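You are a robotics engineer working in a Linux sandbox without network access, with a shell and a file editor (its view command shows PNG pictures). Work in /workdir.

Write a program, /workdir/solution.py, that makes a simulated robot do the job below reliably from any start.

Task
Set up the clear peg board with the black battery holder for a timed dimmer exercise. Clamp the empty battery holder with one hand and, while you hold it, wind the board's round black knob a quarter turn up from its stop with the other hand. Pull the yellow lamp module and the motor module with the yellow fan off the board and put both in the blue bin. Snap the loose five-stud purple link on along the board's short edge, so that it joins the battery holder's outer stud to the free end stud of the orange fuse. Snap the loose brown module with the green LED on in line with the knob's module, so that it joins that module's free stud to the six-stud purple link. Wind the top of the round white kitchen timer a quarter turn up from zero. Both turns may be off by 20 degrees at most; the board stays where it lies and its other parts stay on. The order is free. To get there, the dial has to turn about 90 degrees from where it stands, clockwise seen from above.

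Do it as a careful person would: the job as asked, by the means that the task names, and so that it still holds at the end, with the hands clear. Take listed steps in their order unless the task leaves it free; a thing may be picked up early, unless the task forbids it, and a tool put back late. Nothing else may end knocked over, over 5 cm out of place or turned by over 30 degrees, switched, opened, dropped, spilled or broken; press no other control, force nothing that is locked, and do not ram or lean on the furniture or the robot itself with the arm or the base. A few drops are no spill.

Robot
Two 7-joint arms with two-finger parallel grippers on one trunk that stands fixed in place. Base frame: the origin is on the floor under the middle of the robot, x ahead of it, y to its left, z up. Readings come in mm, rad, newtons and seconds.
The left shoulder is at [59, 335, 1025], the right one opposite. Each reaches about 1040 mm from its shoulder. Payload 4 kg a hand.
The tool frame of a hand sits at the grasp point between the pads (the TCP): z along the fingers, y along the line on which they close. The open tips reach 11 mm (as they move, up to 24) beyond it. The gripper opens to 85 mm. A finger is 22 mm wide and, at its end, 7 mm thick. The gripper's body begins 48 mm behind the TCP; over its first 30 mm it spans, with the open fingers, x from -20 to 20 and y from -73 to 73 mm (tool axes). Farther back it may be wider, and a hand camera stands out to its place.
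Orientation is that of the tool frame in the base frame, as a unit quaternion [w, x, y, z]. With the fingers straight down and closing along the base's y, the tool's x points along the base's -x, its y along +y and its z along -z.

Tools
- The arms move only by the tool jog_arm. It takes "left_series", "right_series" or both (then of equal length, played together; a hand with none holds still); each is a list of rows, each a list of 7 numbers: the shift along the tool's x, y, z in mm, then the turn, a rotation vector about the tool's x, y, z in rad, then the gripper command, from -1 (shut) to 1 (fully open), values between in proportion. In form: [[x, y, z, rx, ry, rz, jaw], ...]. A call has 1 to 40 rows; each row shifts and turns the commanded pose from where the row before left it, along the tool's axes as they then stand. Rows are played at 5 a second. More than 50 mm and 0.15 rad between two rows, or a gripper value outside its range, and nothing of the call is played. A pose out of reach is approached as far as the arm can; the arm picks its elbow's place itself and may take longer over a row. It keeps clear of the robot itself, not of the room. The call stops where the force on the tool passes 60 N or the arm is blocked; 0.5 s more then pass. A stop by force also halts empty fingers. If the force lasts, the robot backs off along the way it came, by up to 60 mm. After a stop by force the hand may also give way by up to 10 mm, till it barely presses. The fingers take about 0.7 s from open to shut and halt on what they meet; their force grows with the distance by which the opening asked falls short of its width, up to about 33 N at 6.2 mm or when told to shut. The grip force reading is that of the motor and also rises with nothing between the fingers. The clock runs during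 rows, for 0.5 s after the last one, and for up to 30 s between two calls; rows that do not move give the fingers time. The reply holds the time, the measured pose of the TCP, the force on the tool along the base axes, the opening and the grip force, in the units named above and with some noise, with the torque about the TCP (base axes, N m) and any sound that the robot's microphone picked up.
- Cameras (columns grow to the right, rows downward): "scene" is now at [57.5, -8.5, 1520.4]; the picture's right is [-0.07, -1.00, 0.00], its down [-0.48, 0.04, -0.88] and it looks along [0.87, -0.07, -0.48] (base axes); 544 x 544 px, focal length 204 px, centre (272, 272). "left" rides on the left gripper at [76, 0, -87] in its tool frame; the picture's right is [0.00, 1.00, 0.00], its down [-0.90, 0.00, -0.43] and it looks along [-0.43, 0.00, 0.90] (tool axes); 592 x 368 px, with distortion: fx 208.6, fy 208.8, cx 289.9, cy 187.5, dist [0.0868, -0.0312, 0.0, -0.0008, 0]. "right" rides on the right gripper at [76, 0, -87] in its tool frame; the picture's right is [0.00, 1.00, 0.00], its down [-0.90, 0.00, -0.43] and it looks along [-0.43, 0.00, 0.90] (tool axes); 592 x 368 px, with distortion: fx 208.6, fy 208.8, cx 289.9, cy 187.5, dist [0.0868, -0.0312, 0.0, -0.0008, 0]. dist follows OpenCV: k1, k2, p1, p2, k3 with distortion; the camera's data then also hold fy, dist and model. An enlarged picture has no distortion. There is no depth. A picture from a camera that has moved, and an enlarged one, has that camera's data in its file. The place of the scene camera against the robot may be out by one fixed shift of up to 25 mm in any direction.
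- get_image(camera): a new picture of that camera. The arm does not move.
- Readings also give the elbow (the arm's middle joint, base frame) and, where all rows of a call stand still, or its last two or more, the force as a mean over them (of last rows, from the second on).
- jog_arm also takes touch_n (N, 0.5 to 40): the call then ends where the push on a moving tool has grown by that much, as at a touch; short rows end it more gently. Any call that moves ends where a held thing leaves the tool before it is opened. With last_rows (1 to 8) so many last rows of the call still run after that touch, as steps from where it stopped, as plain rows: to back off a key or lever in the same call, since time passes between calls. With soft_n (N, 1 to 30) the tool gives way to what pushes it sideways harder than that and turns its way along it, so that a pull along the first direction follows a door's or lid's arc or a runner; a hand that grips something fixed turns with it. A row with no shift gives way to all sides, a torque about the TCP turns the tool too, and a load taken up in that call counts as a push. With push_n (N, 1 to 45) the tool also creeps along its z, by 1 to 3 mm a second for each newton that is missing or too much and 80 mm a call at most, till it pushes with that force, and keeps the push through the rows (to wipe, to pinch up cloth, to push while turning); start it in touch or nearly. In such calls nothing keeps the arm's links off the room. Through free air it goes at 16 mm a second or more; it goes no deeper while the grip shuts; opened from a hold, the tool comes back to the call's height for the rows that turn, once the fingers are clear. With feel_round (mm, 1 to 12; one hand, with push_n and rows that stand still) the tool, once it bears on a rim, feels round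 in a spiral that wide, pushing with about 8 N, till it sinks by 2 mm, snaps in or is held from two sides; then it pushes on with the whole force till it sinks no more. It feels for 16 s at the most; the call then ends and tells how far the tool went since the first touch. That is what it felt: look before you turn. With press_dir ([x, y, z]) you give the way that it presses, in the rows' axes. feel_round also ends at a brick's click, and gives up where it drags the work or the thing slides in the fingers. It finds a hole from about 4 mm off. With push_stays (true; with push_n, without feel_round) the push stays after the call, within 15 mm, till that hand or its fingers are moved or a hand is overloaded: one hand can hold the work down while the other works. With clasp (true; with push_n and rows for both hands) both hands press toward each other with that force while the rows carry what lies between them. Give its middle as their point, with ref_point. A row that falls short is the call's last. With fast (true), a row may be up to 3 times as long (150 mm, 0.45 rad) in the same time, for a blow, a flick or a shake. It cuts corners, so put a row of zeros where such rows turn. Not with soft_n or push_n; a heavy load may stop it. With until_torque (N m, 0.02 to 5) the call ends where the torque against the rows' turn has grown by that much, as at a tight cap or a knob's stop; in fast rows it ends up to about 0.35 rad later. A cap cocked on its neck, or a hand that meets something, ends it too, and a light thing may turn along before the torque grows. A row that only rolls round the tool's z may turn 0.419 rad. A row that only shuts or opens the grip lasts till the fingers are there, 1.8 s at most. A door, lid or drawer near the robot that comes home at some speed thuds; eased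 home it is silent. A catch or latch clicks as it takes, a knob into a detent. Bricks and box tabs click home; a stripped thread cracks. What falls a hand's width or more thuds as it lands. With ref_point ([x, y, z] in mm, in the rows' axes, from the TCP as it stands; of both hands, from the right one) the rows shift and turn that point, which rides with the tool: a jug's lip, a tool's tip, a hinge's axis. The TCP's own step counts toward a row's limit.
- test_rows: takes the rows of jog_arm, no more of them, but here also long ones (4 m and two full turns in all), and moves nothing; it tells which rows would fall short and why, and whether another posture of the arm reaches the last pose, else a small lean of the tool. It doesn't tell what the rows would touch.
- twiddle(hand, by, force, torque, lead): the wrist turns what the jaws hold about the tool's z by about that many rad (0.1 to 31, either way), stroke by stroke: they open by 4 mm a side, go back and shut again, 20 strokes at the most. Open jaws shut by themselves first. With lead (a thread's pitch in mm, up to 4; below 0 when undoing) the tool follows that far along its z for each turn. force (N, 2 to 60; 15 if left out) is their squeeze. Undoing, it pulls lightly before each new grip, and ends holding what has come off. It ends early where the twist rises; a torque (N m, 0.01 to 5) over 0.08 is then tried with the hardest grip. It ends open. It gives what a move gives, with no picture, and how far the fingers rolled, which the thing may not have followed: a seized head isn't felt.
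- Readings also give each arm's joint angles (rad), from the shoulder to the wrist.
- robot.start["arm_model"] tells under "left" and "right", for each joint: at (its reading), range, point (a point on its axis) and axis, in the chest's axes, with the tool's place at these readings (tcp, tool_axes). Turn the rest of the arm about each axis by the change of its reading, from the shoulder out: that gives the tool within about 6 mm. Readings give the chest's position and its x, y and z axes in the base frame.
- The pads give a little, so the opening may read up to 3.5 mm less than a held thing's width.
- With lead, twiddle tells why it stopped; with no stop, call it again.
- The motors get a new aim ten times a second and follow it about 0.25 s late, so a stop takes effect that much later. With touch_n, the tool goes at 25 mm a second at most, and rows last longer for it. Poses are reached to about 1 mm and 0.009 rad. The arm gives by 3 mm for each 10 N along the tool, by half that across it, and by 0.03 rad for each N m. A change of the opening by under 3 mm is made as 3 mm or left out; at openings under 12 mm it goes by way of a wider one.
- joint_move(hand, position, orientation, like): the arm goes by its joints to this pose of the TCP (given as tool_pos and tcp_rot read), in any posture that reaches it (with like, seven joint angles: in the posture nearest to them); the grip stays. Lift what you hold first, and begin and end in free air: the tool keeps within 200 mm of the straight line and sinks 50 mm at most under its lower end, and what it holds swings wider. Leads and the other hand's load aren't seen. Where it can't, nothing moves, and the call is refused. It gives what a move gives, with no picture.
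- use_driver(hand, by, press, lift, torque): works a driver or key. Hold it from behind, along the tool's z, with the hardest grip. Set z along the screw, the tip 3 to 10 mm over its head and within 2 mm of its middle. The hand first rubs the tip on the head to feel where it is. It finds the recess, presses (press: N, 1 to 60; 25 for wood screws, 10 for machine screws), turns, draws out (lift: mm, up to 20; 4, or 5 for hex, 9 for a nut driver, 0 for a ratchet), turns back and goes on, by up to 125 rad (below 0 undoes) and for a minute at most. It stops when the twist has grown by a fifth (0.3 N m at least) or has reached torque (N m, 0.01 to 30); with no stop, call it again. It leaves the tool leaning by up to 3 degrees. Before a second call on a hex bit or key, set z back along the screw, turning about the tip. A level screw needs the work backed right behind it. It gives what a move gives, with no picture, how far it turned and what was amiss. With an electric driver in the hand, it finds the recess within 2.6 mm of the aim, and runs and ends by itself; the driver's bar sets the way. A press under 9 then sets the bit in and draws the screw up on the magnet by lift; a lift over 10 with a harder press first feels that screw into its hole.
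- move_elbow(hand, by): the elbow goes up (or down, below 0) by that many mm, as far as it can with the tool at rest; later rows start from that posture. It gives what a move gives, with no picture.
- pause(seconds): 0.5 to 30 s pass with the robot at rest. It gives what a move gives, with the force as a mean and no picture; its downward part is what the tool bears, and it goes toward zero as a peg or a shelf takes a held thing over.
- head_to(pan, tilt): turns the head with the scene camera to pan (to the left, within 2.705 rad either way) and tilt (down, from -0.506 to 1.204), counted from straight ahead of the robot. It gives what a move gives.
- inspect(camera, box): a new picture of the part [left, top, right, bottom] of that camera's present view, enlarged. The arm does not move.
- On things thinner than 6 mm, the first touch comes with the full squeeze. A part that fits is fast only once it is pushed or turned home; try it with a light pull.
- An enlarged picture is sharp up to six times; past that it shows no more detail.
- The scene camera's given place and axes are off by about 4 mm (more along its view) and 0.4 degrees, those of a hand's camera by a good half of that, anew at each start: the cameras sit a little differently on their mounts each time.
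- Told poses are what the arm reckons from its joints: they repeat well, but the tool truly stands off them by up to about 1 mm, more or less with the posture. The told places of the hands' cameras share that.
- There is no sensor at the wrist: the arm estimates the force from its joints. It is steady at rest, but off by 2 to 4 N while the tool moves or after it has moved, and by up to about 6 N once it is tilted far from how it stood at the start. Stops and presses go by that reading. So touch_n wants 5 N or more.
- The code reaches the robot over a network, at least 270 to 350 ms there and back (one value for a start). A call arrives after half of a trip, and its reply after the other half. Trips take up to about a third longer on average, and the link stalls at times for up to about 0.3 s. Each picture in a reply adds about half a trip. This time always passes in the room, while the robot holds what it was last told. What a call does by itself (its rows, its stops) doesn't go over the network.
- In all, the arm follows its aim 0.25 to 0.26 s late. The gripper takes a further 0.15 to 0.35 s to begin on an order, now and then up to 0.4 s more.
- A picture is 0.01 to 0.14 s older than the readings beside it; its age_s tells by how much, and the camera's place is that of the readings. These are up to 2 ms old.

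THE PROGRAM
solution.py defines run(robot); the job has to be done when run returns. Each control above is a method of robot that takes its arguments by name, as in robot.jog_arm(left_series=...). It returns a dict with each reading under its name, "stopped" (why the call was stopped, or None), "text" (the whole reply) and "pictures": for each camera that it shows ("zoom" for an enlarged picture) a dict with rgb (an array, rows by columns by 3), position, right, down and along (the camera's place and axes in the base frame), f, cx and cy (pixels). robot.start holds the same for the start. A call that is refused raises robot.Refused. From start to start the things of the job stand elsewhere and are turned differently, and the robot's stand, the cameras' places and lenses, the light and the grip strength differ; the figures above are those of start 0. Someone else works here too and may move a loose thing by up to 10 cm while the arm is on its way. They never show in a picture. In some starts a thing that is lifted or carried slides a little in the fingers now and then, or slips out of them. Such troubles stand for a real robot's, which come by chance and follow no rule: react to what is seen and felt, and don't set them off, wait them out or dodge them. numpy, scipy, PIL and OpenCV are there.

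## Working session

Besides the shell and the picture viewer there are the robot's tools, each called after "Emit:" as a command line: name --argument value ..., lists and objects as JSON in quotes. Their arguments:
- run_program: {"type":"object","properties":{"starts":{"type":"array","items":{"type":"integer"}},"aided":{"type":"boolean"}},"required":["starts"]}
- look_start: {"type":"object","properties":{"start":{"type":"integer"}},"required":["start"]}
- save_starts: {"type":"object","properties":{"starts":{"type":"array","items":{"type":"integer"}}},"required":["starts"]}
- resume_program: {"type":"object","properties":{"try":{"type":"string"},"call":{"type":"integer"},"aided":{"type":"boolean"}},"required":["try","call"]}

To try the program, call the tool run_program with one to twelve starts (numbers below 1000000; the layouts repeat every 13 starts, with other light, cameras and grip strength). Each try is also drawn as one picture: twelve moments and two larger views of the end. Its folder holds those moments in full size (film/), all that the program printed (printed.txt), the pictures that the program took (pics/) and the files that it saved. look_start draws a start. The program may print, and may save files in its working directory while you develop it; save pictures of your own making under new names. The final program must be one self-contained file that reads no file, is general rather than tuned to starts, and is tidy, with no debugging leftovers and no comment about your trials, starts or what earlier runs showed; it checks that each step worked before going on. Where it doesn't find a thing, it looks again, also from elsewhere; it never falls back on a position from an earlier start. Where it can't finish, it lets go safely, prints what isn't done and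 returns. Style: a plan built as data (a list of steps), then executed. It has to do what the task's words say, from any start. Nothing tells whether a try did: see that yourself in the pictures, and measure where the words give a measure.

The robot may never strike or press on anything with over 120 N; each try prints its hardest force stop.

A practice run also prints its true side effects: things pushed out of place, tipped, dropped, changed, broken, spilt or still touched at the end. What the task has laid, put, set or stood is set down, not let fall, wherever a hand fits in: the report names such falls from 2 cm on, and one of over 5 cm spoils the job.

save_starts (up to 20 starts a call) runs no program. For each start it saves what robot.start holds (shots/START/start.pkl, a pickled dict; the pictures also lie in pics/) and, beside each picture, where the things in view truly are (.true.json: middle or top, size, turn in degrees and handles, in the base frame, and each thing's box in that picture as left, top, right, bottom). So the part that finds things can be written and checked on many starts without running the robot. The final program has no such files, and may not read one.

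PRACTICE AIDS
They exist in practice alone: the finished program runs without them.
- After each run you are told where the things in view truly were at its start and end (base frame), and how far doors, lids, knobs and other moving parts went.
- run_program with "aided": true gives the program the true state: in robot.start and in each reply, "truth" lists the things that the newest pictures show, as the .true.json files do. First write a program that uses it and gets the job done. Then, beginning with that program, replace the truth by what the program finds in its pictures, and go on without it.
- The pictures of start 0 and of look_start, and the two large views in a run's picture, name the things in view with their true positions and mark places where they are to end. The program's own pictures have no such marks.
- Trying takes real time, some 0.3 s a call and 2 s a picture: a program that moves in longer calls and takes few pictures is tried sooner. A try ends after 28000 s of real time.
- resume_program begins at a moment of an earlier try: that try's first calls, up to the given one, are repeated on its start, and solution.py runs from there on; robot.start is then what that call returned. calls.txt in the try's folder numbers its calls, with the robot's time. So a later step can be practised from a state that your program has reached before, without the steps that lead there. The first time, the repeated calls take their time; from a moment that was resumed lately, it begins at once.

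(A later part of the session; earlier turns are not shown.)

```bash
cd /workdir/dev; cat a_head.py b_arm.py
```

```text
"""Sets up the peg board for a timed dimmer exercise.

The job is the list PLAN at the end of this file. The head camera finds the things, a hand
camera measures each again just before it is touched, and every step checks its own result.
Lengths are in mm and angles in degrees unless a comment says otherwise.
"""
import itertools
import math
from collections import Counter, namedtuple
from contextlib import contextmanager
from functools import partial

import cv2
import numpy as np
from scipy.optimize import differential_evolution, least_squares
from scipy.spatial.distance import cdist
from scipy.spatial.transform import Rotation


class Trouble(Exception):
    """A step cannot go on as it was begun."""


# ---------------------------------------------------------------- geometry

UP = np.array([0.0, 0.0, 1.0])
DOWNWARD = np.diag([1.0, -1.0, -1.0])


def first(option):
    return option[0]


def wrap(angle):
    return (angle + 180.0) % 360.0 - 180.0


def turn(axis, angle):
    return Rotation.from_euler(axis, angle, degrees=True).as_matrix()


def bearing(vector):
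    return math.degrees(math.atan2(vector[1], vector[0]))


def attitude(heading, pitch=0.0):
    """Tool axes: camera side toward `heading`, fingers leaning that way by `pitch`."""
    return turn("z", heading) @ DOWNWARD @ turn("y", pitch)


def lean_and_heading(axes):
    """Split tool axes into a lean (a rotation vector) and the heading under it."""
    normal = np.cross(-UP, axes[:, 2])
    size = np.linalg.norm(normal)
    lean = normal * math.atan2(size, -axes[2, 2]) / max(size, 1e-9)
    return lean, bearing((Rotation.from_rotvec(-lean).as_matrix() @ axes)[:, 0])


class Pose(namedtuple("Pose", "at axes")):
    """A frame: its origin, and its axes as columns."""

    def point(self, local):
        return self.at + np.asarray(local, float) @ self.axes.T

    def local(self, point):
        return (np.asarray(point, float) - self.at) @ self.axes

    def times(self, other):
        return Pose(self.point(other.at), self.axes @ other.axes)

    def inverse(self):
        return Pose(self.local(np.zeros(3)), self.axes.T)

    def raised(self, height):
        return Pose(self.at + UP * height, self.axes)

    def turned(self, angle):
        return Pose(self.at, turn("z", angle) @ self.axes)

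    def backed(self, distance):
        return Pose(self.at - self.axes[:, 2] * distance, self.axes)


class Place(namedtuple("Place", "x y z yaw")):
    """Where a thing stands: the middle of its underside and its turn."""

    @property
    def pose(self):
        return Pose(np.array(self[:3], float), turn("z", self.yaw))

    def point(self, local):
        return self.pose.point(local)

    def local(self, point):
        return self.pose.local(point)

    def child(self, x, y, z, yaw=0.0):
        return Place(*self.point([x, y, z]), wrap(self.yaw + yaw))

    def distance(self, other):
        return math.hypot(self.x - other.x, self.y - other.y)


def between(start, end, step, swing=None):
    """Poses after `start` up to `end`, turning about the vertical by `swing`."""
    lean0, heading0 = lean_and_heading(start.axes)
    lean1, heading1 = lean_and_heading(end.axes)
    if swing is None:
        swing = wrap(heading1 - heading0)
    angle = math.radians(abs(swing)) + np.linalg.norm(lean1 - lean0)
    count = max(1, math.ceil(max(np.linalg.norm(end.at - start.at) / step, angle / 0.13)))
    return [Pose(start.at + t * (end.at - start.at),
                 Rotation.from_rotvec(lean0 + t * (lean1 - lean0)).as_matrix() @ attitude(heading0 + t * swing))
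            for t in np.arange(1, count + 1) / count]


def block(x0, x1, y0, y1, z0, z1, step=math.inf):
    """Points along the edges of a box; its corners alone if no step is given."""
    lines = [np.linspace(low, high, max(2, math.ceil((high - low) / step) + 1))
             for low, high in ((x0, x1), (y0, y1), (z0, z1))]
    points = np.array(list(itertools.product(*lines)))
    return points[((points == [x0, y0, z0]) | (points == [x1, y1, z1])).sum(axis=1) >= 2]


def rings(circles, count):
    """Points on circles about the z axis, each given as radius and height."""
    angles = np.arange(count) * 2 * math.pi / count
    return np.array([(radius * math.cos(a), radius * math.sin(a), z) for radius, z in circles for a in angles])


def gap(points, obstacles):
    """The least distance from the points to any of the boxes, each given with its place."""
    least = math.inf
    for place, box in obstacles:
        local = place.local(points)
        outside = np.maximum(np.maximum(box.min(axis=0) - local, local - box.max(axis=0)), 0.0)
        least = min(least, np.linalg.norm(outside, axis=-1).min())
    return least


def least_of(cost, searches, crowd, rounds):
    """The best result of several searches for the least cost, each within its own bounds."""
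    return min((differential_evolution(cost, bounds, popsize=crowd, maxiter=rounds, tol=0.002, mutation=(0.4, 0.8),
                                       recombination=0.9, seed=seed, polish=False, vectorized=True, updating="deferred")
                for seed, bounds in enumerate(searches)), key=lambda result: result.fun)


# ---------------------------------------------------------------- the things of the job

# A pattern is a thing seen from above: patches of (colour, weight, x0, x1, y0, y1) at one height.
# It must score `least`; with `partly` one of its colours may be hidden.
Pattern = namedtuple("Pattern", "height turns partly least patches")
# A face is a set of points on a part, or several sets for what can spin, that shows from one side or from all.
# Its colour counts as far as it fits better than by `chance`.
Face = namedtuple("Face", "colour weight normal points chance", defaults=[0.0])
# A pinch is a point on a part, the part's axis along which the fingers close on it, the size of what they
# enclose, and the part's own boxes that they have to avoid.
Pinch = namedtuple("Pinch", "point axis size avoid")
Thing = namedtuple("Thing", "name pattern shape")
Part = namedtuple("Part", "name pattern shape faces width studs seat pinches")


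def flanks(colour, weight, x0, x1, y0, y1):
    """A patch and its opposite across the thing's middle."""
    return [(colour, weight, x0, x1, y0, y1), (colour, weight, -x1, -x0, -y1, -y0)]


def grid(xs, ys, zs):
    return np.array(list(itertools.product(xs, ys, zs)), float)


def plate_pinches(width, end, *avoid):
    """Pinches by a plate's edges and by its faces, from its middle out to `end`."""
    return [Pinch((0, along, STUD_TOP / 2), axis, (width, 0, STUD_TOP), avoid)
            for axis, last in ((0, end), (2, end + 7)) for along in (0, 14, -14, last, -last)]


def module_faces(colour, weight):
    """The pale plate of a module with its coloured top."""
    along = range(-30, 31, 10)
    return [Face(colour, weight, UP, grid((-6.5, 6.5), (-33, -27, -20, -14, 14, 20, 27, 33), [PLATE]), 0.25),
            Face("white", 0.3, UP, grid([0], (-30, -26, 26, 30), [9]), 0.25),
            Face("white", 0.8, -UP, grid((-8, 0, 8), (-33, -20, -7, 7, 20, 33), [2.5]), 0.25),
            Face("white", -0.3, -UP, grid((-15, 15), along, [2.5])),
            Face("white", -0.15, -UP, grid((-4, 4), (-43, 43), [2.5])),
            *[Face("white", 0.4, [side, 0, 0], grid([11 * side], along, [5]), 0.25) for side in (1, -1)]]


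WORK_AREA = Place(680.0, 0.0, 900.0, 0.0)     # where the search begins; the height is measured
WORK_HALF = (390.0, 660.0)
DESK_LAMP = [(WORK_AREA, block(-70, 420, 430, 900, 305, 600))]   # the space that is left to its shade
PLATE, STUD_TOP, STUD_RADIUS = 7.0, 10.0, 4.3   # of every snap part, from its underside
UPPER_LEVEL = 12.2                              # underside of a part that is snapped onto others

BOARD_MODULES = [block(x - 12, x + 12, -96, -16, 0, 15) for x in (-14, 42, 98)]
BOARD = Thing("peg board", Pattern(14.0, 360, True, 0.3, [
    ("purple", 0.7, 0, 84, 22, 34), ("purple", 0.2, -48, -28, 22, 34), ("purple", 0.6, -72, -12, -90, -78),
    ("purple", 0.6, 40, 100, -90, -78), ("orange", 0.7, -134, -80, -93, -75), ("black", 0.4, -134, -62, 20, 78)]),
    [block(-140, 140, -98, 98, 0, 5), block(-137, -59, 17, 81, 0, 26), block(-49, 105, 21, 35, 0, 15),
     block(-137, -59, -95, -73, 0, 15), block(-77, -7, -91, -77, 0, 22), block(35, 105, -91, -77, 0, 22),
     *BOARD_MODULES, *[block(x - 8, x + 8, -65, -47, 0, top) for x, top in ((-14, 22), (42, 31), (98, 24))]])
BOARD_STUDS = np.array([(x, 28, 12.0) for x in (-126, -70, -42, 14, 42, 70)] + [(-126, -84, 12.0), (42, -28, 12.0)]
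                       + [(x, -84, 19.4) for x in (-70, -42, -14, 42, 70, 98)])
BOARD_LINKS = [block(-54, 110, 17, 39, 5, 15), block(-82, -2, -95, -73, 12, 22), block(30, 110, -95, -73, 12, 22)]
PROBE_STUDS = [(42.0, 28.0, 15.0), (-42.0, -84.0, 22.2), (70.0, -84.0, 22.2)]
HOLDER, HOLDER_WIDTH = (-98.0, 49.0, 19.0), 59.0
KNOB = (42.0, -56.0, 31.0)                      # the middle of its top
PRESS_SPOTS = [(-98.0, 28.0, 12.0), KNOB, (70.0, -84.0, 22.2), (42.0, -84.0, 22.2),
               (14.0, 28.0, 15.0), (-14.0, -28.0, 15.0), (98.0, -28.0, 15.0)]

MODULE, MODULE_STUDS = block(-11, 11, -39, 39, 0, PLATE, 26), grid([0], (-28, 28), [PLATE])
MODULE_WIDTH, LINK_WIDTH = 22.6, 13.3
BULB, MOTOR, PROPELLER = block(-7, 7, -7, 7, 0, 33), block(-10, 10, -10, 10, 0, 38), rings([(30, 33), (30, 42)], 8)
YELLOW_SPOT = Pattern(20.0, 1, True, 0.12, [
    ("yellow", 1.0, -15, 15, -15, 15), *flanks("yellow", -2, -60, 60, 50, 70), *flanks("yellow", -2, 50, 70, -60, 60)])
PALE_UNDERSIDE = Pattern(8.0, 180, True, 0.5, [
    ("white", 1.0, -8, 8, -35, 35), *flanks("white", -0.6, 15, 23, -35, 35), *flanks("white", -0.6, -8, 8, 44, 52)])
STRIPES = (-43, -41, -15, -13, 13, 15, 41, 43)    # along a link's top
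BLADES = np.array([np.vstack([grid((8, 15, 22, 28), (-3, 3), [38]) @ turn("z", spin + blade) for blade in (0, 120, 240)])
                   for spin in range(0, 120, 15)])
LAMP = Part(
    "lamp module", YELLOW_SPOT, [MODULE, BULB],
    [*module_faces("yellow", 1.4), Face("yellow", -0.4, UP, grid((-13, 13), range(-30, 31, 10), [PLATE])),
     Face("wood", -0.3, None, grid((-2, 2), (-2, 2), (13, 20, 27)))],
    MODULE_WIDTH, MODULE_STUDS, (-14, 0),
    plate_pinches(MODULE_WIDTH, 27, BULB) + [Pinch((0, 0, 19), axis, (16, 16, 22), ()) for axis in (0, 1)])
FAN = Part(
    "fan module", YELLOW_SPOT, [MODULE, PROPELLER, MOTOR],
    [*module_faces("black", 0.4), Face("yellow", 1.0, None, BLADES), Face("yellow", -0.6, None, rings([(40, 38)], 16)),
     Face("wood", -0.3, None, grid((-4, 4), (-4, 4), (13, 20, 26)))],
    MODULE_WIDTH, MODULE_STUDS, (98, 0),
    plate_pinches(MODULE_WIDTH, 27, PROPELLER, MOTOR) + [Pinch((0, 0, 21), 2, (MODULE_WIDTH, 0, 42), ())])
LINK = Part(
    "five-stud link",
    Pattern(PLATE, 180, True, 0.3, [("purple", 1.0, -5, 5, -62, 62), *flanks("purple", -0.4, -5, 5, 66, 84),
                                    *flanks("purple", -0.4, 12, 20, -62, 62)]),
    [block(-6.5, 6.5, -63, 63, 0, PLATE, 21)],
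    [Face("purple", 1.0, None, grid((-4.5, 4.5), (-49, -35, -21, -7, 7, 21, 35, 49), [5.5])),
     Face("purple", -0.4, None, grid((-11, 11), range(-56, 57, 14), [5.5])),
     *[Face("purple", -0.5 * side, side * UP, grid((-2, 2), STRIPES, [5 + 2 * side]), 0.65) for side in (1, -1)],
     *[Face("white", 0.4, side * UP, grid((-2, 2), range(-56, 57, 28), [5 + 3.5 * side])) for side in (1, -1)]],
    LINK_WIDTH, grid([0], range(-56, 57, 28), [PLATE]), (-126, -28), plate_pinches(LINK_WIDTH, 50))
LED = Part(
    "LED module",
    Pattern(PLATE, 180, False, 0.3, [("brown", 1.4, -9, 9, -36, 36), *flanks("brown", -0.5, 14, 22, -36, 36),
                                     ("green", 40, -9, 9, -24, 24)]),
    [MODULE],
    [*module_faces("brown", 1.2), Face("brown", -0.4, UP, grid((-11, 11), range(-30, 31, 10), [PLATE])),
     Face("green", 0.3, UP, grid([0], (-15, 15), [9])[:, None])],
    MODULE_WIDTH, MODULE_STUDS, (42, 0), plate_pinches(MODULE_WIDTH, 27))

BIN_SHAPE = [block(-74, -68, -117, 115, 0, 125), block(68, 74, -117, 115, 0, 125),
             block(-74, 74, 103, 115, 0, 125), block(-74, 74, -117, 115, 0, 65)]
BIN_FLOOR, BIN_RIM = 4.0, 125.0
BLUE_BIN, RED_BIN = (Thing(colour + " bin", Pattern(60.0, 1, False, 0.4, [
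    (colour, 1.0, -80, 80, -60, 60), ("wood", 0.6, -150, 0, 150, 200), ("wood", 0.6, -150, 0, -200, -150)]),
    BIN_SHAPE) for colour in ("blue", "red"))

DIAL_RADIUS, DIAL_GRIP = 31.0, 43.5
DIAL_SHAPE = [rings([(DIAL_RADIUS, 35.5), (DIAL_RADIUS, 52), (29.5, 57), (26, 60), (22, 61)], 48)]
TIMER = Thing("kitchen timer", Pattern(58.0, 1, False, 0.4, [
    ("white", 1.0, -20, 20, -20, 20), *flanks("white", -0.4, -20, 20, 38, 50), ("white", -0.4, 36, 48, -20, 20),
    *flanks("wood", 0.5, -40, 40, 38, 50)]), [block(-29, 29, -29, 29, 0, 61)])


def room_in_bin(local):
    """The least distance to the bin's walls for sets of points in its frame; below 0 in a wall."""
    x, y, z = np.moveaxis(local, -1, 0)
    inside = np.minimum(np.minimum(67 - abs(x), 103 - y), np.maximum(y + 108, z - 65))
    return np.maximum(np.maximum(z - BIN_RIM, -118 - y), inside).min(axis=-1)


# ---------------------------------------------------------------- arms

UPPER_ARM, FOREARM, HAND = 420.7, 314.3, 309.5
STRETCH = 728.0                                   # farthest use of shoulder to wrist
ELBOW_LIMIT, WRIST_LIMIT, ROLL_LIMIT = 2.45, 1.99, 2.9   # rad, with a reserve
ELBOW_OUT = 0.2                                   # rad, the elbow's usual lean
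HOME_JOINTS = [-0.53, -0.09, 0.0, 1.52, 0.0, 1.71, 0.52]
GUARD, TOUCH = 8.0, 5.0                           # N: an obstacle, a touch that is meant

# A held part, its pose in the tool frame, its width between the fingers, and the hand's pose when it took it.
Load = namedtuple("Load", "part hold width taken")


def fingertip(opening):
    """How far the fingers reach beyond the grasp point."""
    return float(np.interp(opening, [0, 35, 62, 85], [24.0, 23.3, 19.0, 11.0]))


def hand_points(opening):
    """Points on the outside of a hand, in its tool frame."""
    inner, tip = opening / 2, fingertip(opening)
    knuckle = np.linspace([17, inner + 33, -22], [17, 67 + 0.1 * opening, -74], 6)
    finger = np.vstack([block(-11, 11, inner, inner + 9, tip - 8, tip, 12),
                        block(-11, 11, inner, inner + 13, -18, tip - 14, 14), knuckle, knuckle * [-1, 1, 1]])
    return np.vstack([finger, finger * [1, -1, 1], block(-20, 20, -42, 42, -105, -48, 21),
                      block(-55, -40, -16, 16, -121, -85, 16), block(66, 98, -13, 13, -117, -86, 32),
                      block(38, 76, -45, 45, -165, -143, 45), rings([(38, z) for z in range(-105, -250, -14)], 12)])


def gripped(part, lying, pose, width):
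    """The load of a hand that shuts on a part at a pose; the pads centre the part and line it up."""
    hold = pose.inverse().times(lying)
    axis = np.argmax(np.abs(hold.axes[1]))
    across = hold.axes[:, axis]
    axes = Rotation.align_vectors([[0.0, np.sign(across[1]), 0.0]], [across])[0].as_matrix() @ hold.axes
    pinched = hold.local([0.0, 0.0, fingertip(width) - 3])
    if axis < 2:
        pinched[axis] = 0.0
    return Load(part, Pose(hold.point(pinched) * [1, 0, 1] - axes @ pinched, axes), width, pose)


class Arm:
    """One arm: its reach, its commanded pose and its moves."""

    def __init__(self, robot, name, sounds, astray):
        self.robot, self.name, self.sounds, self.astray = robot, name, sounds, astray
        self.side = 1 if name == "left" else -1
        self.shoulder = np.array(robot.start["chest position"]) + [60.0, 330.0 * self.side, 0.0]
        self.home = Pose(self.shoulder + [240.0, 140.0 * self.side, 155.0], attitude(0.0))
        self.reading = robot.start
        self.pose = self.measured
        self.opening = 85.0
        self.level = WORK_AREA.z                  # the bench's height as this arm reckons it
        self.load = None

    @property
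    def measured(self):
        w, x, y, z = self.reading[self.name + "_tcp_rot"]
        return Pose(np.array(self.reading[self.name + "_tool_pos"], float), Rotation.from_quat([x, y, z, w]).as_matrix())

    @property
    def width(self):
        return self.reading[self.name + "_width"]

    def body(self):
        """Points on the hand and on what it holds, in the tool frame."""
        if not self.load:
            return hand_points(self.opening)
        return np.vstack([hand_points(self.load.width), self.load.hold.point(np.vstack(self.load.part.shape))])

    def outward(self, point):
        return bearing(np.asarray(point)[:3] - self.shoulder)

    def leaned(self, axes, point, angle):
        """The axes leaned so that the fingers point away from the shoulder."""
        heading = self.outward(point)
        return turn("z", heading) @ turn("y", -angle) @ turn("z", -heading) @ axes

    def elbow_and_wrist(self, pose):
        wrist = pose.backed(HAND).at
        span = np.linalg.norm(wrist - self.shoulder)
        if not 250.0 < span <= STRETCH:
            return None
        along = (wrist - self.shoulder) / span
        foot = (UPPER_ARM ** 2 - FOREARM ** 2 + span ** 2) / (2 * span)
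        up = UP - along * along[2]
        up /= np.linalg.norm(up)
        out = math.cos(ELBOW_OUT) * up + math.sin(ELBOW_OUT) * self.side * np.cross(up, along)
        return self.shoulder + foot * along + math.sqrt(UPPER_ARM ** 2 - foot ** 2) * out, wrist

    def bends(self, pose):
        """The angles (rad) of elbow, wrist and roll for a pose; None beyond the stretch or by the desk lamp."""
        joints = self.elbow_and_wrist(pose)
        if joints is None or gap(np.vstack([np.linspace(*joints, 6), pose.backed(170).at]), DESK_LAMP) < 70:
            return None
        elbow, wrist = joints
        upper, fore = (elbow - self.shoulder) / UPPER_ARM, (wrist - elbow) / FOREARM
        x, y, z = fore @ pose.axes
        return math.acos(min(upper @ fore, 1.0)), math.acos(np.clip(z, -1.0, 1.0)), -math.atan2(y, x)

    def reaches(self, *poses):
        """Whether the arm can go through these poses with no joint at its end."""
        bends = [self.bends(pose) for pose in poses]
        if None in bends:
            return False
        bends = np.unwrap(bends, axis=0)
        return bool(np.all(np.abs(bends) <= [ELBOW_LIMIT, WRIST_LIMIT, ROLL_LIMIT]))

    def spheres(self, pose):
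        """The arm from its elbow on as centres and radii."""
        elbow, wrist = self.elbow_and_wrist(pose) or [pose.backed(HAND).at] * 2
        limb = np.vstack([np.linspace(elbow, wrist, 10), np.linspace(wrist, pose.backed(240).at, 3)])
        hand = pose.point(self.body())
        return np.vstack([limb, hand]), np.repeat([52.0, 0.0], [len(limb), len(hand)])

    def gap_to(self, other, other_pose, poses):
        """The least distance to the other arm along some poses of this one."""
        other_points, other_radii = other.spheres(other_pose)
        return min((cdist(points, other_points) - radii[:, None] - other_radii).min()
                   for points, radii in map(self.spheres, poses))

    def drawn_in(self, pose):
        """The pose, moved level toward the shoulder as far as the reach demands."""
        toward = -turn("z", self.outward(pose.at))[:, 0]
        for distance in np.arange(0.0, 400.0, 4.0):
            trial = Pose(pose.at + toward * distance, pose.axes)
            bends = self.bends(trial)
            if bends is not None and bends[1] < WRIST_LIMIT:
                return trial
        return pose

    def route(self, goal, height):
        """Poses to the goal by way of `height`, turning the way that the wrist allows."""
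        out, over = (self.drawn_in(pose.raised(max(0.0, height - pose.at[2]))) for pose in (self.pose, goal))
        swing = wrap(lean_and_heading(goal.axes)[1] - lean_and_heading(self.pose.axes)[1])
        routes = []
        for way in (swing, swing - math.copysign(360.0, swing)):
            poses = between(self.pose, out, 30.0) + between(out, over, 35.0, way) + between(over, goal, 30.0)
            poses = [self.drawn_in(pose) for pose in poses[:-1]] + [goal]
            rolls = np.unwrap([bends[2] for bends in map(self.bends, [self.pose] + poses) if bends])
            routes.append((abs(rolls[-1]) + 0.001 * abs(way), poses))
        return min(routes, key=first)[1]

    def rows(self, poses):
        jaw = float(np.clip(self.opening / 42.5 - 1.0, -1.0, 1.0))
        rows = []
        for last, pose in zip([self.pose] + poses, poses):
            shift = last.local(pose.at)
            spin = Rotation.from_matrix(last.axes.T @ pose.axes).as_rotvec()
            count = max(1, math.ceil(max(np.linalg.norm(shift) / 48.0, np.linalg.norm(spin) / 0.145)))
            for part in range(count):
                back = Rotation.from_rotvec(-spin * part / count)
                rows.append([*map(float, back.apply(shift / count)), *map(float, spin / count), jaw])
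        return rows

    def jog(self, rows, **options):
        self.reading = self.robot.jog_arm(**{self.name + "_series": rows}, **options)
        for line in self.reading["text"].splitlines():
            if line.startswith("heard"):
                self.sounds.update({sound: line.count(sound) for sound in ("pop", "snap")})
        return self.reading["stopped"]

    def follow(self, poses, **options):
        """Go through the poses. True if a touch that was asked for ended the move."""
        while poses:
            batch = poses[:30]
            while len(self.rows(batch)) > 40:
                batch.pop()
            stopped = self.jog(self.rows(batch), **options)
            short = "out of reach" in self.reading["text"]
            self.pose = self.measured if stopped or short else batch[-1]
            if self.load and self.width < 2.5:
                part, self.load = self.load.part, None
                self.astray[part.name] = Place(*self.pose.at, 0.0)
                raise Trouble("the %s slipped out of the fingers" % part.name)
            if stopped and "as much as was asked" in stopped:
                return True
            if stopped and "left the tool" in stopped:
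                nearest = np.argmin([np.linalg.norm(pose.at - self.pose.at) for pose in batch])
                poses = poses[min(nearest + 1, len(poses) - 1):]
            elif stopped:
                raise Trouble("the %s arm stopped: %s" % (self.name, stopped))
            elif np.linalg.norm(self.pose.at - batch[-1].at) > 4:
                raise Trouble("the %s arm fell short" % self.name)
            else:
                poses = poses[len(batch):]
        return False

    def untwist(self):
        """At home, undo the twist that long reaches leave in the upper arm: it swings the elbow inward."""
        if abs(self.reading[self.name + "_joint angles"][2]) > 0.35 and not self.load:
            self.reading = self.robot.joint_move(
                hand=self.name, position=self.home.at.tolist(), orientation=[0.0, 1.0, 0.0, 0.0], like=HOME_JOINTS)
            self.pose = self.measured

    def line(self, pose, step=20.0, **options):
        return self.follow(between(self.pose, pose, step), **options)

    def grip(self, *openings):
        """Take the fingers to each opening in turn: a halt just short of a thing spares it the jolt."""
        for self.opening in openings:
            self.follow([self.pose] * 2)

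    def push(self, force, rows=None, **options):
        """Push along the fingers, standing still unless rows are given."""
        stopped = self.jog(rows or self.rows([self.pose] * 7), push_n=force, **options)
        self.pose = self.measured
        if stopped:
            raise Trouble("the %s arm stopped: %s" % (self.name, stopped))

    def feel(self, pose, force):
        """Go to a pose. True if something is in the way; a light touch has to repeat, for the reading jumps."""
        back, last = self.pose.at - pose.at, np.full(3, math.inf)
        for _ in range(4):
            if not self.line(pose, 5.0, touch_n=force) or np.linalg.norm(self.pose.at - pose.at) < 3:
                return False
            if force > TOUCH or np.linalg.norm(self.pose.at - last) < 3:
                break
            last = self.pose.at
            self.line(Pose(last + 5 * back / np.linalg.norm(back), self.pose.axes))
        return True

    @contextmanager
    def visit(self, pose, opening, touch=False):
        """Go in to a pose, feeling for obstacles, and always come out again the same way.

        With `touch` the move may end early on something; the block is told whether it did.
        """
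        outside = self.pose
        try:
            touched = self.feel(pose, TOUCH if touch else GUARD)
            if touched and not touch:
                raise Trouble("the %s hand met something on its way in" % self.name)
            yield touched
        finally:
            if not self.load and self.opening != opening:
                self.grip(opening)
            self.line(outside, 12.0)
            self.pose = self.measured
```

```bash
cd /workdir/dev; cat c_vision.py
```

```text
# ---------------------------------------------------------------- pictures

def ramp(values, low, high):
    return np.clip((values - low) / (high - low), 0.0, 1.0)


def colours(rgb):
    """How well each pixel fits each colour, from 0 to 1."""
    log = np.log(rgb + 8.0)
    red, blue = log[..., 0] - log[..., 1], log[..., 2] - log[..., 1]
    bright = rgb.max(axis=-1)
    lit = ramp(bright, 25, 42)
    neutral = ramp(np.hypot(red - 0.02, blue + 0.03), 0.19, 0.09)
    return {
        "purple": ramp(red, 0.12, 0.22) * ramp(blue, -0.10, 0.03) * ramp(red - blue, 0.6, 0.4) * lit,
        "orange": ramp(red, 0.30, 0.42) * ramp(blue, -0.18, -0.30) * ramp(bright, 70, 100),
        "brown": ramp(red, 0.18, 0.25) * ramp(abs(blue + 0.46), 0.26, 0.14) * ramp(bright, 140, 115) * lit,
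        "yellow": ramp(blue, -0.55, -0.8) * ramp(red, 0.45, 0.35),
        "green": ramp(red, -0.05, -0.2) * ramp(blue, -0.05, -0.15) * lit,
        "blue": ramp(blue - red, 0.05, 0.25),
        "red": ramp(red, 0.45, 0.65) * ramp(blue, -0.35, -0.25),
        "black": ramp(bright, 75, 50) * neutral,
        "white": ramp(bright, 70, 95) * neutral,
        "wood": ramp(np.hypot(red - 0.15, blue + 0.26), 0.18, 0.12) * lit,
    }


def white_balance(rgb):
    """Gains for a camera's red, green and blue that give the bench in its picture the usual tint of wood."""
    wood = rgb[colours(rgb.astype(np.float32))["wood"] > 0.9] + 8.0
    if len(wood) < 2000:
        return np.ones(3)
    return np.exp(np.clip([0.15, 0.0, -0.24] - np.median(np.log(wood / wood[:, [1]]), axis=0), -0.07, 0.07))


class View:
    """An undistorted picture; `mount` corrects the told place and axes of its camera."""

    def __init__(self, picture, mount):
        self.picture, self.mount = picture, mount
        self.rgb = picture["rgb"]
        told = np.column_stack([picture[name] for name in ("right", "down", "along")])
        self.position = picture["position"] + told @ mount[:3]
        self.axes = told @ Rotation.from_rotvec(mount[3:], degrees=True).as_matrix()

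    def pixels(self, points):
        seen = (np.asarray(points, float) - self.position) @ self.axes
        centre = [self.picture["cx"] - 0.5, self.picture["cy"] - 0.5]
        return self.picture["f"] * seen[..., :2] / np.maximum(seen[..., 2:], 1.0) + centre

    def meet(self, pixels, height):
        """Where the rays through the pixels meet a level."""
        flat = (np.asarray(pixels, float) + 0.5 - [self.picture["cx"], self.picture["cy"]]) / self.picture["f"]
        rays = flat @ self.axes[:, :2].T + self.axes[:, 2]
        return self.position + rays * ((height - self.position[2]) / rays[..., 2])[..., None]

    def sample(self, points):
        """The colours at a sheet of points, and how far inside the picture each lies."""
        at = self.pixels(points).astype(np.float32)
        inside = np.minimum(at, np.array(self.rgb.shape[1::-1], np.float32) - 1 - at).min(axis=-1)
        rgb = cv2.remap(self.rgb, at, None, cv2.INTER_LINEAR, borderMode=cv2.BORDER_REPLICATE)
        return rgb.astype(np.float32), inside

    def outline(self, place, shape, scale=1.0):
        """The pixels that a shape of convex pieces covers."""
        mask = np.zeros([int(size * scale) for size in self.rgb.shape[:2]], np.uint8)
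        for piece in shape:
            corners = (self.pixels(place.point(piece)) + 0.5) * scale - 0.5
            hull = cv2.convexHull(np.rint(np.clip(corners, -5e3, 5e3) * 16).astype(np.int32))
            cv2.fillConvexPoly(mask, hull, 1, shift=4)
        return mask

    def without(self, things, colour=None):
        """The view with some things, or one colour of theirs, painted over in a blue that no part has."""
        rgb = self.rgb.copy()
        for place, shape in things:
            covered = self.outline(place, shape) > 0
            if colour:
                covered[covered] = colours(rgb[covered])[colour] > 0.05
            rgb[covered] = 0, 0, 255
        return View(dict(self.picture, rgb=rgb), self.mount)


def sheet(place, half_x, half_y, height, step):
    """A level grid of points about a place; columns run along its x, rows along its y."""
    x, y = np.meshgrid(*(step * np.arange(-(half // step), half // step + 1) for half in (half_x, half_y)))
    return place.point(np.stack([x, y, np.full_like(x, height, dtype=float)], axis=-1))


def mosaic(views, points):
    """The colours at a sheet of points, each from the view that has it best."""
    rgb = np.zeros(points.shape, np.float32)
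    best = np.zeros(points.shape[:2], np.float32)
    for view in views:
        sampled, inside = view.sample(points)
        better = inside > best
        rgb[better], best[better] = sampled[better], inside[better]
    return rgb, best > 0


def match(views, pattern, around, half, step, yaws):
    """The place near `around` that best fits a colour pattern, and its score up to 1."""
    points = sheet(around._replace(yaw=0.0), *half, pattern.height, step)
    rgb, seen = mosaic(views, points)
    maps = {name: (fit * seen).astype(np.float32) for name, fit in colours(rgb).items()}
    outlines = [np.array([[x0, y0], [x1, y0], [x1, y1], [x0, y1]]) / step for _, _, x0, x1, y0, y1 in pattern.patches]
    radius = int(max(np.linalg.norm(outline, axis=1).max() for outline in outlines)) + 2
    best = -np.inf, None
    for yaw in yaws:
        kernels = {}
        for (colour, weight, *_), outline in zip(pattern.patches, outlines):
            patch = np.zeros((2 * radius + 1,) * 2, np.float32)
            corners = outline @ turn("z", yaw)[:2, :2].T + radius
            cv2.fillConvexPoly(patch, np.rint(corners * 16).astype(np.int32), 1.0, shift=4)
            kernels[colour] = kernels.get(colour, 0) + patch * (weight / patch.sum())
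        fits = [cv2.filter2D(maps[colour], -1, kernel, borderType=cv2.BORDER_CONSTANT)
                for colour, kernel in kernels.items()]
        scores = np.mean(fits, axis=0) if pattern.partly else np.sqrt(np.prod(np.clip(fits, 0.0, 1.0), axis=0))
        index = np.unravel_index(np.argmax(scores), scores.shape)
        if scores[index] > best[0]:
            best = float(scores[index]), Place(*points[index][:2], around.z, wrap(yaw))
    return best


def find(views, pattern, around, half):
    """Match a pattern in every turn, then more finely about the best place."""
    score, place = match(views, pattern, around, half, 3.0, np.arange(0.0, pattern.turns, 6.0))
    if score < pattern.least / 2:
        return score, place
    size = max(abs(edge) for patch in pattern.patches for edge in patch[2:]) * 1.3 + 15
    return match(views, pattern, place, (size, size), 1.5, place.yaw + np.arange(-4.5, 5.0, 1.5))


def stud_pixel(view, point, within):
    """The pixel of the bright round stud near a point, or None."""
    step, radius = 0.4, 14
    points = sheet(Place(*point, 0.0), *[within + radius * step + 1.0] * 2, 0.0, step)
    rgb, inside = view.sample(points)
    if inside[tuple(np.array(inside.shape) // 2)] < 8:
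        return None
    pale = cv2.GaussianBlur(np.log(rgb.min(axis=-1) + 20.0), (0, 0), 1.0)
    down, right = np.gradient(pale / step)
    size = np.hypot(right, down) + 0.06
    y, x = np.mgrid[-radius:radius + 1, -radius:radius + 1].astype(np.float32) * step
    distance = np.hypot(x, y) + 1e-6
    ring = np.exp(-0.5 * ((distance - STUD_RADIUS) / 0.4) ** 2)
    ring /= -ring.sum() * distance
    scores = (cv2.matchTemplate(right / size, ring * x, cv2.TM_CCORR)
              + cv2.matchTemplate(down / size, ring * y, cv2.TM_CCORR))
    row, column = np.unravel_index(np.argmax(scores), scores.shape)
    if scores[row, column] < 0.35 or not (0 < row < len(scores) - 1 and 0 < column < len(scores) - 1):
        return None
    peak = scores[row - 1:row + 2, column - 1:column + 2]
    fine = [0.5 * (a - c) / (a - 2 * b + c) * step for a, b, c in (peak[1], peak[:, 1])]
    return view.pixels(points[row + radius, column + radius] + [*fine, 0.0])


def sight_studs(view, place, studs, within):
    """Those of the studs that show in the view, and their pixels."""
    found = [(stud, stud_pixel(view, place.point(stud), within)) for stud in studs]
    found = [pair for pair in found if pair[1] is not None]
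    return (np.reshape([stud for stud, _ in found], (-1, 3)), np.reshape([pixel for _, pixel in found], (-1, 2)))


def stud_errors(view, place, studs, pixels):
    points = place.point(studs)
    return (view.meet(pixels, points[:, 2]) - points)[:, :2]


def fit_studs(view, starts, studs, least, height_doubt=0.1):
    """The place, refined from one of the starts, on which most studs agree; None if fewer than `least` do."""
    def refine(start):
        place = start
        for within in (5.0, 4.0, 2.5):
            seen = sight_studs(view, place, studs, within)
            if len(seen[0]) < least:
                return 0, None
            place = Place(*least_squares(
                lambda values: np.append(stud_errors(view, Place(*values), *seen), (values[2] - start.z) / height_doubt),
                place, loss="soft_l1", f_scale=0.5).x)
        return np.count_nonzero(np.linalg.norm(stud_errors(view, place, *seen), axis=1) < 1.6), place

    count, place = max(map(refine, starts), key=first)
    return place if count >= least else None


def fit_board(view, place, studs, least, height_doubt=0.1):
    """Like fit_studs; the board's colours leave its place along its length in some doubt."""
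    return fit_studs(view, [place.child(shift, 0, 0) for shift in (0, -7, 7)], studs, least, height_doubt)


def adjust(sightings, board, doubt):
    """The camera's mount correction and the board's place that best explain the sighted studs.

    `doubt` tells how far the six parts of the mount and the four of the place may be out.
    """
    doubt = np.array(doubt, float)

    def split(values):
        return values[:6] * doubt[:6], Place(*(np.array(board) + values[6:] * doubt[6:]))

    def errors(values):
        mount, place = split(values)
        misses = np.concatenate([stud_errors(View(picture, mount), place, studs, pixels).ravel()
                                 for picture, studs, pixels in sightings]) / 0.6
        return np.concatenate([np.arcsinh(misses), values])

    return split(least_squares(errors, np.zeros(10)).x)


def fit_outline(views, colour, shape, starts, first_step):
    """The place at which a shape best covers its colour, and how well its rim fits, up to 1."""
    def evidence(view):
        rgb = cv2.GaussianBlur(view.rgb.astype(np.float32), (0, 0), 0.8)
        fits = colours(rgb)
        return fits[colour] - (1 - fits[colour]) * ramp(rgb.max(axis=-1), 45, 70)

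    def climb(place, steps, scale):
        images = [cv2.resize(image, [int(size * scale) for size in image.shape[::-1]], interpolation=cv2.INTER_AREA)
                  for image in evidences]

        def cover(trial):
            return sum(float(image[view.outline(trial, shape, scale) > 0].sum()) for view, image in zip(views, images))

        best = cover(place), place
        for step in steps:
            for _ in range(12):
                trial = max((cover(moved), moved) for moved in (Place(*(best[1] + step * move)) for move in moves))
                if trial[0] <= best[0]:
                    break
                best = trial
        return best

    evidences = [evidence(view) for view in views]
    moves = np.array([[1, 0, 0, 0], [0, 1, 0, 0], [0, 0, 0, 0.5]])[:2 if len(shape) == 1 else 3]
    moves = np.vstack([moves, -moves])
    _, place = max(climb(start, [first_step, first_step / 2, first_step / 4], 0.35) for start in starts)
    _, place = climb(place, [4.0, 2.0, 1.0, 0.5], 1.0)
    within, without = [], []
    for view, image in zip(views, evidences):
        mask, ring = view.outline(place, shape), np.ones((13, 13), np.uint8)
        within += [image[(mask > 0) & (cv2.erode(mask, ring) == 0)]]
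        without += [image[(mask == 0) & (cv2.dilate(mask, ring) > 0)]]
    within, without = np.concatenate(within), np.concatenate(without)
    return (within.mean() - without.mean()) / 2 if min(len(within), len(without)) > 200 else 0.0, place


def fit_pose(views, part, rough):
    """How well a part's faces fit the views, and its pose near a rough place, tilted as it may be."""
    def blurred(view):
        blur = 1.2 * view.picture["f"] / np.linalg.norm(view.position - rough.pose.at)
        return {name: cv2.GaussianBlur(fit, (0, 0), blur) for name, fit in colours(view.rgb.astype(np.float32)).items()}

    def poses(values):
        axes = Rotation.from_euler("ZXY", values[3:].T, degrees=True).as_matrix()
        return rough.pose.at + values[:3].T - axes @ [0.0, 0.0, 0.6 * height], axes

    def misfit(values):
        at, axes = poses(values)
        score = 0.02 * np.minimum((axes[:, 2] @ part.shape[0].T).min(axis=1) + at[:, 2] - rough.z + 1, 0.0)
        for colour, weight, normal, points, chance in part.faces:
            world = np.einsum("kij,snj->ksni", axes, points.reshape(-1, *points.shape[-2:])) + at[:, None, None]
            fits = []
            for view, fit in zip(views, maps):
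                pixels = view.pixels(world).astype(np.float32).reshape(len(at), -1, 2)
                fit = cv2.remap(fit[colour], pixels, None, cv2.INTER_LINEAR).reshape(world.shape[:3]).mean(axis=2)
                if normal is not None:
                    rays = view.position - at
                    facing = np.sum(axes @ normal * rays, axis=1) / np.linalg.norm(rays, axis=1)
                    fit = (fit - chance) * ramp(facing, 0.0, 0.4)[:, None]
                fits.append(fit)
            score += weight * np.mean(fits, axis=0).max(axis=1)
        return -score

    maps, height = [blurred(view) for view in views], np.vstack(part.shape)[:, 2].max()
    rolls = [(-25, 25)] * 3 + [(20, 75)] + [(70, 130), (130, 200)] * 2
    best = least_of(misfit, [[(-45, 45), (-45, 45), (0, 60), (-185, 185), (-40, 40), roll] for roll in rolls], 25, 150)
    at, axes = poses(best.x[:, None])
    return -best.fun, Pose(at[0], axes[0])


def knob_top(view, point):
    """The middle of the knob's top near a point and the bearing of its white line, or None."""
    step, radius = 0.15, 47
    points = sheet(Place(*point, 0.0), 12.5, 12.5, 0.0, step)
    grey = view.sample(points)[0].mean(axis=-1)
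    grey -= 0.6 * cv2.morphologyEx(grey, cv2.MORPH_OPEN, cv2.getStructuringElement(cv2.MORPH_ELLIPSE, (19, 19)))
    middles = points[radius:-radius, radius:-radius]
    aside = np.linalg.norm(middles - point, axis=-1)
    y, x = np.mgrid[-radius:radius + 1, -radius:radius + 1].astype(np.float32) * step
    disc = (np.hypot(x, y) < radius * step).astype(np.float32)
    total, squares = (cv2.matchTemplate(image, disc, cv2.TM_CCORR) for image in (grey, grey ** 2))
    spread = np.sqrt(np.maximum(squares - total ** 2 / disc.sum(), 0.0) + disc.sum())
    fits = []
    for angle in range(-180, 180, 2):
        cos, sin = math.cos(math.radians(angle)), math.sin(math.radians(angle))
        line = ramp(abs(x * cos + y * sin - 3.5), 3.3, 3.0) * ramp(abs(y * cos - x * sin), 0.8, 0.5)
        line = disc * (line - line.sum() / disc.sum())
        scores = cv2.matchTemplate(grey, line / np.linalg.norm(line), cv2.TM_CCORR) / spread - 0.02 * aside
        _, likeness, _, (column, row) = cv2.minMaxLoc(scores)
        fits.append((likeness, angle, row, column))
    likeness, angle, row, column = max(fits)
    return (middles[row, column], angle) if likeness > 0.7 else None


def dial_scale(view, timer):
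    """The marks on the side of the dial that faces the camera, unrolled in half degrees."""
    angles = np.radians(bearing(view.position - timer.pose.at) + np.arange(-60.0, 60.0, 0.5))
    around, height = np.meshgrid(angles, np.arange(36.5, 50.0, 0.5))
    rgb, _ = view.sample(timer.pose.at + np.stack([DIAL_RADIUS * np.cos(around), DIAL_RADIUS * np.sin(around), height], -1))
    grey = np.log(rgb.mean(axis=-1) + 4.0)
    return cv2.GaussianBlur(grey, (0, 0), 1.0) - cv2.GaussianBlur(grey, (61, 1), 14.0)


def dial_shift(before, after, most):
    """How far the marks have moved clockwise between two unrolled scales, or None."""
    scores = []
    for shift in range(-8, int(2 * most)):
        old, new = before[2:-2, max(shift, 0):][:, :before.shape[1] - abs(shift)], after[:, max(-shift, 0):]
        scores.append((cv2.matchTemplate(new[:, :old.shape[1]], old, cv2.TM_CCOEFF_NORMED).max(), shift / 2))
    likeness, angle = max(scores)
    return angle if likeness > 0.45 else None
```

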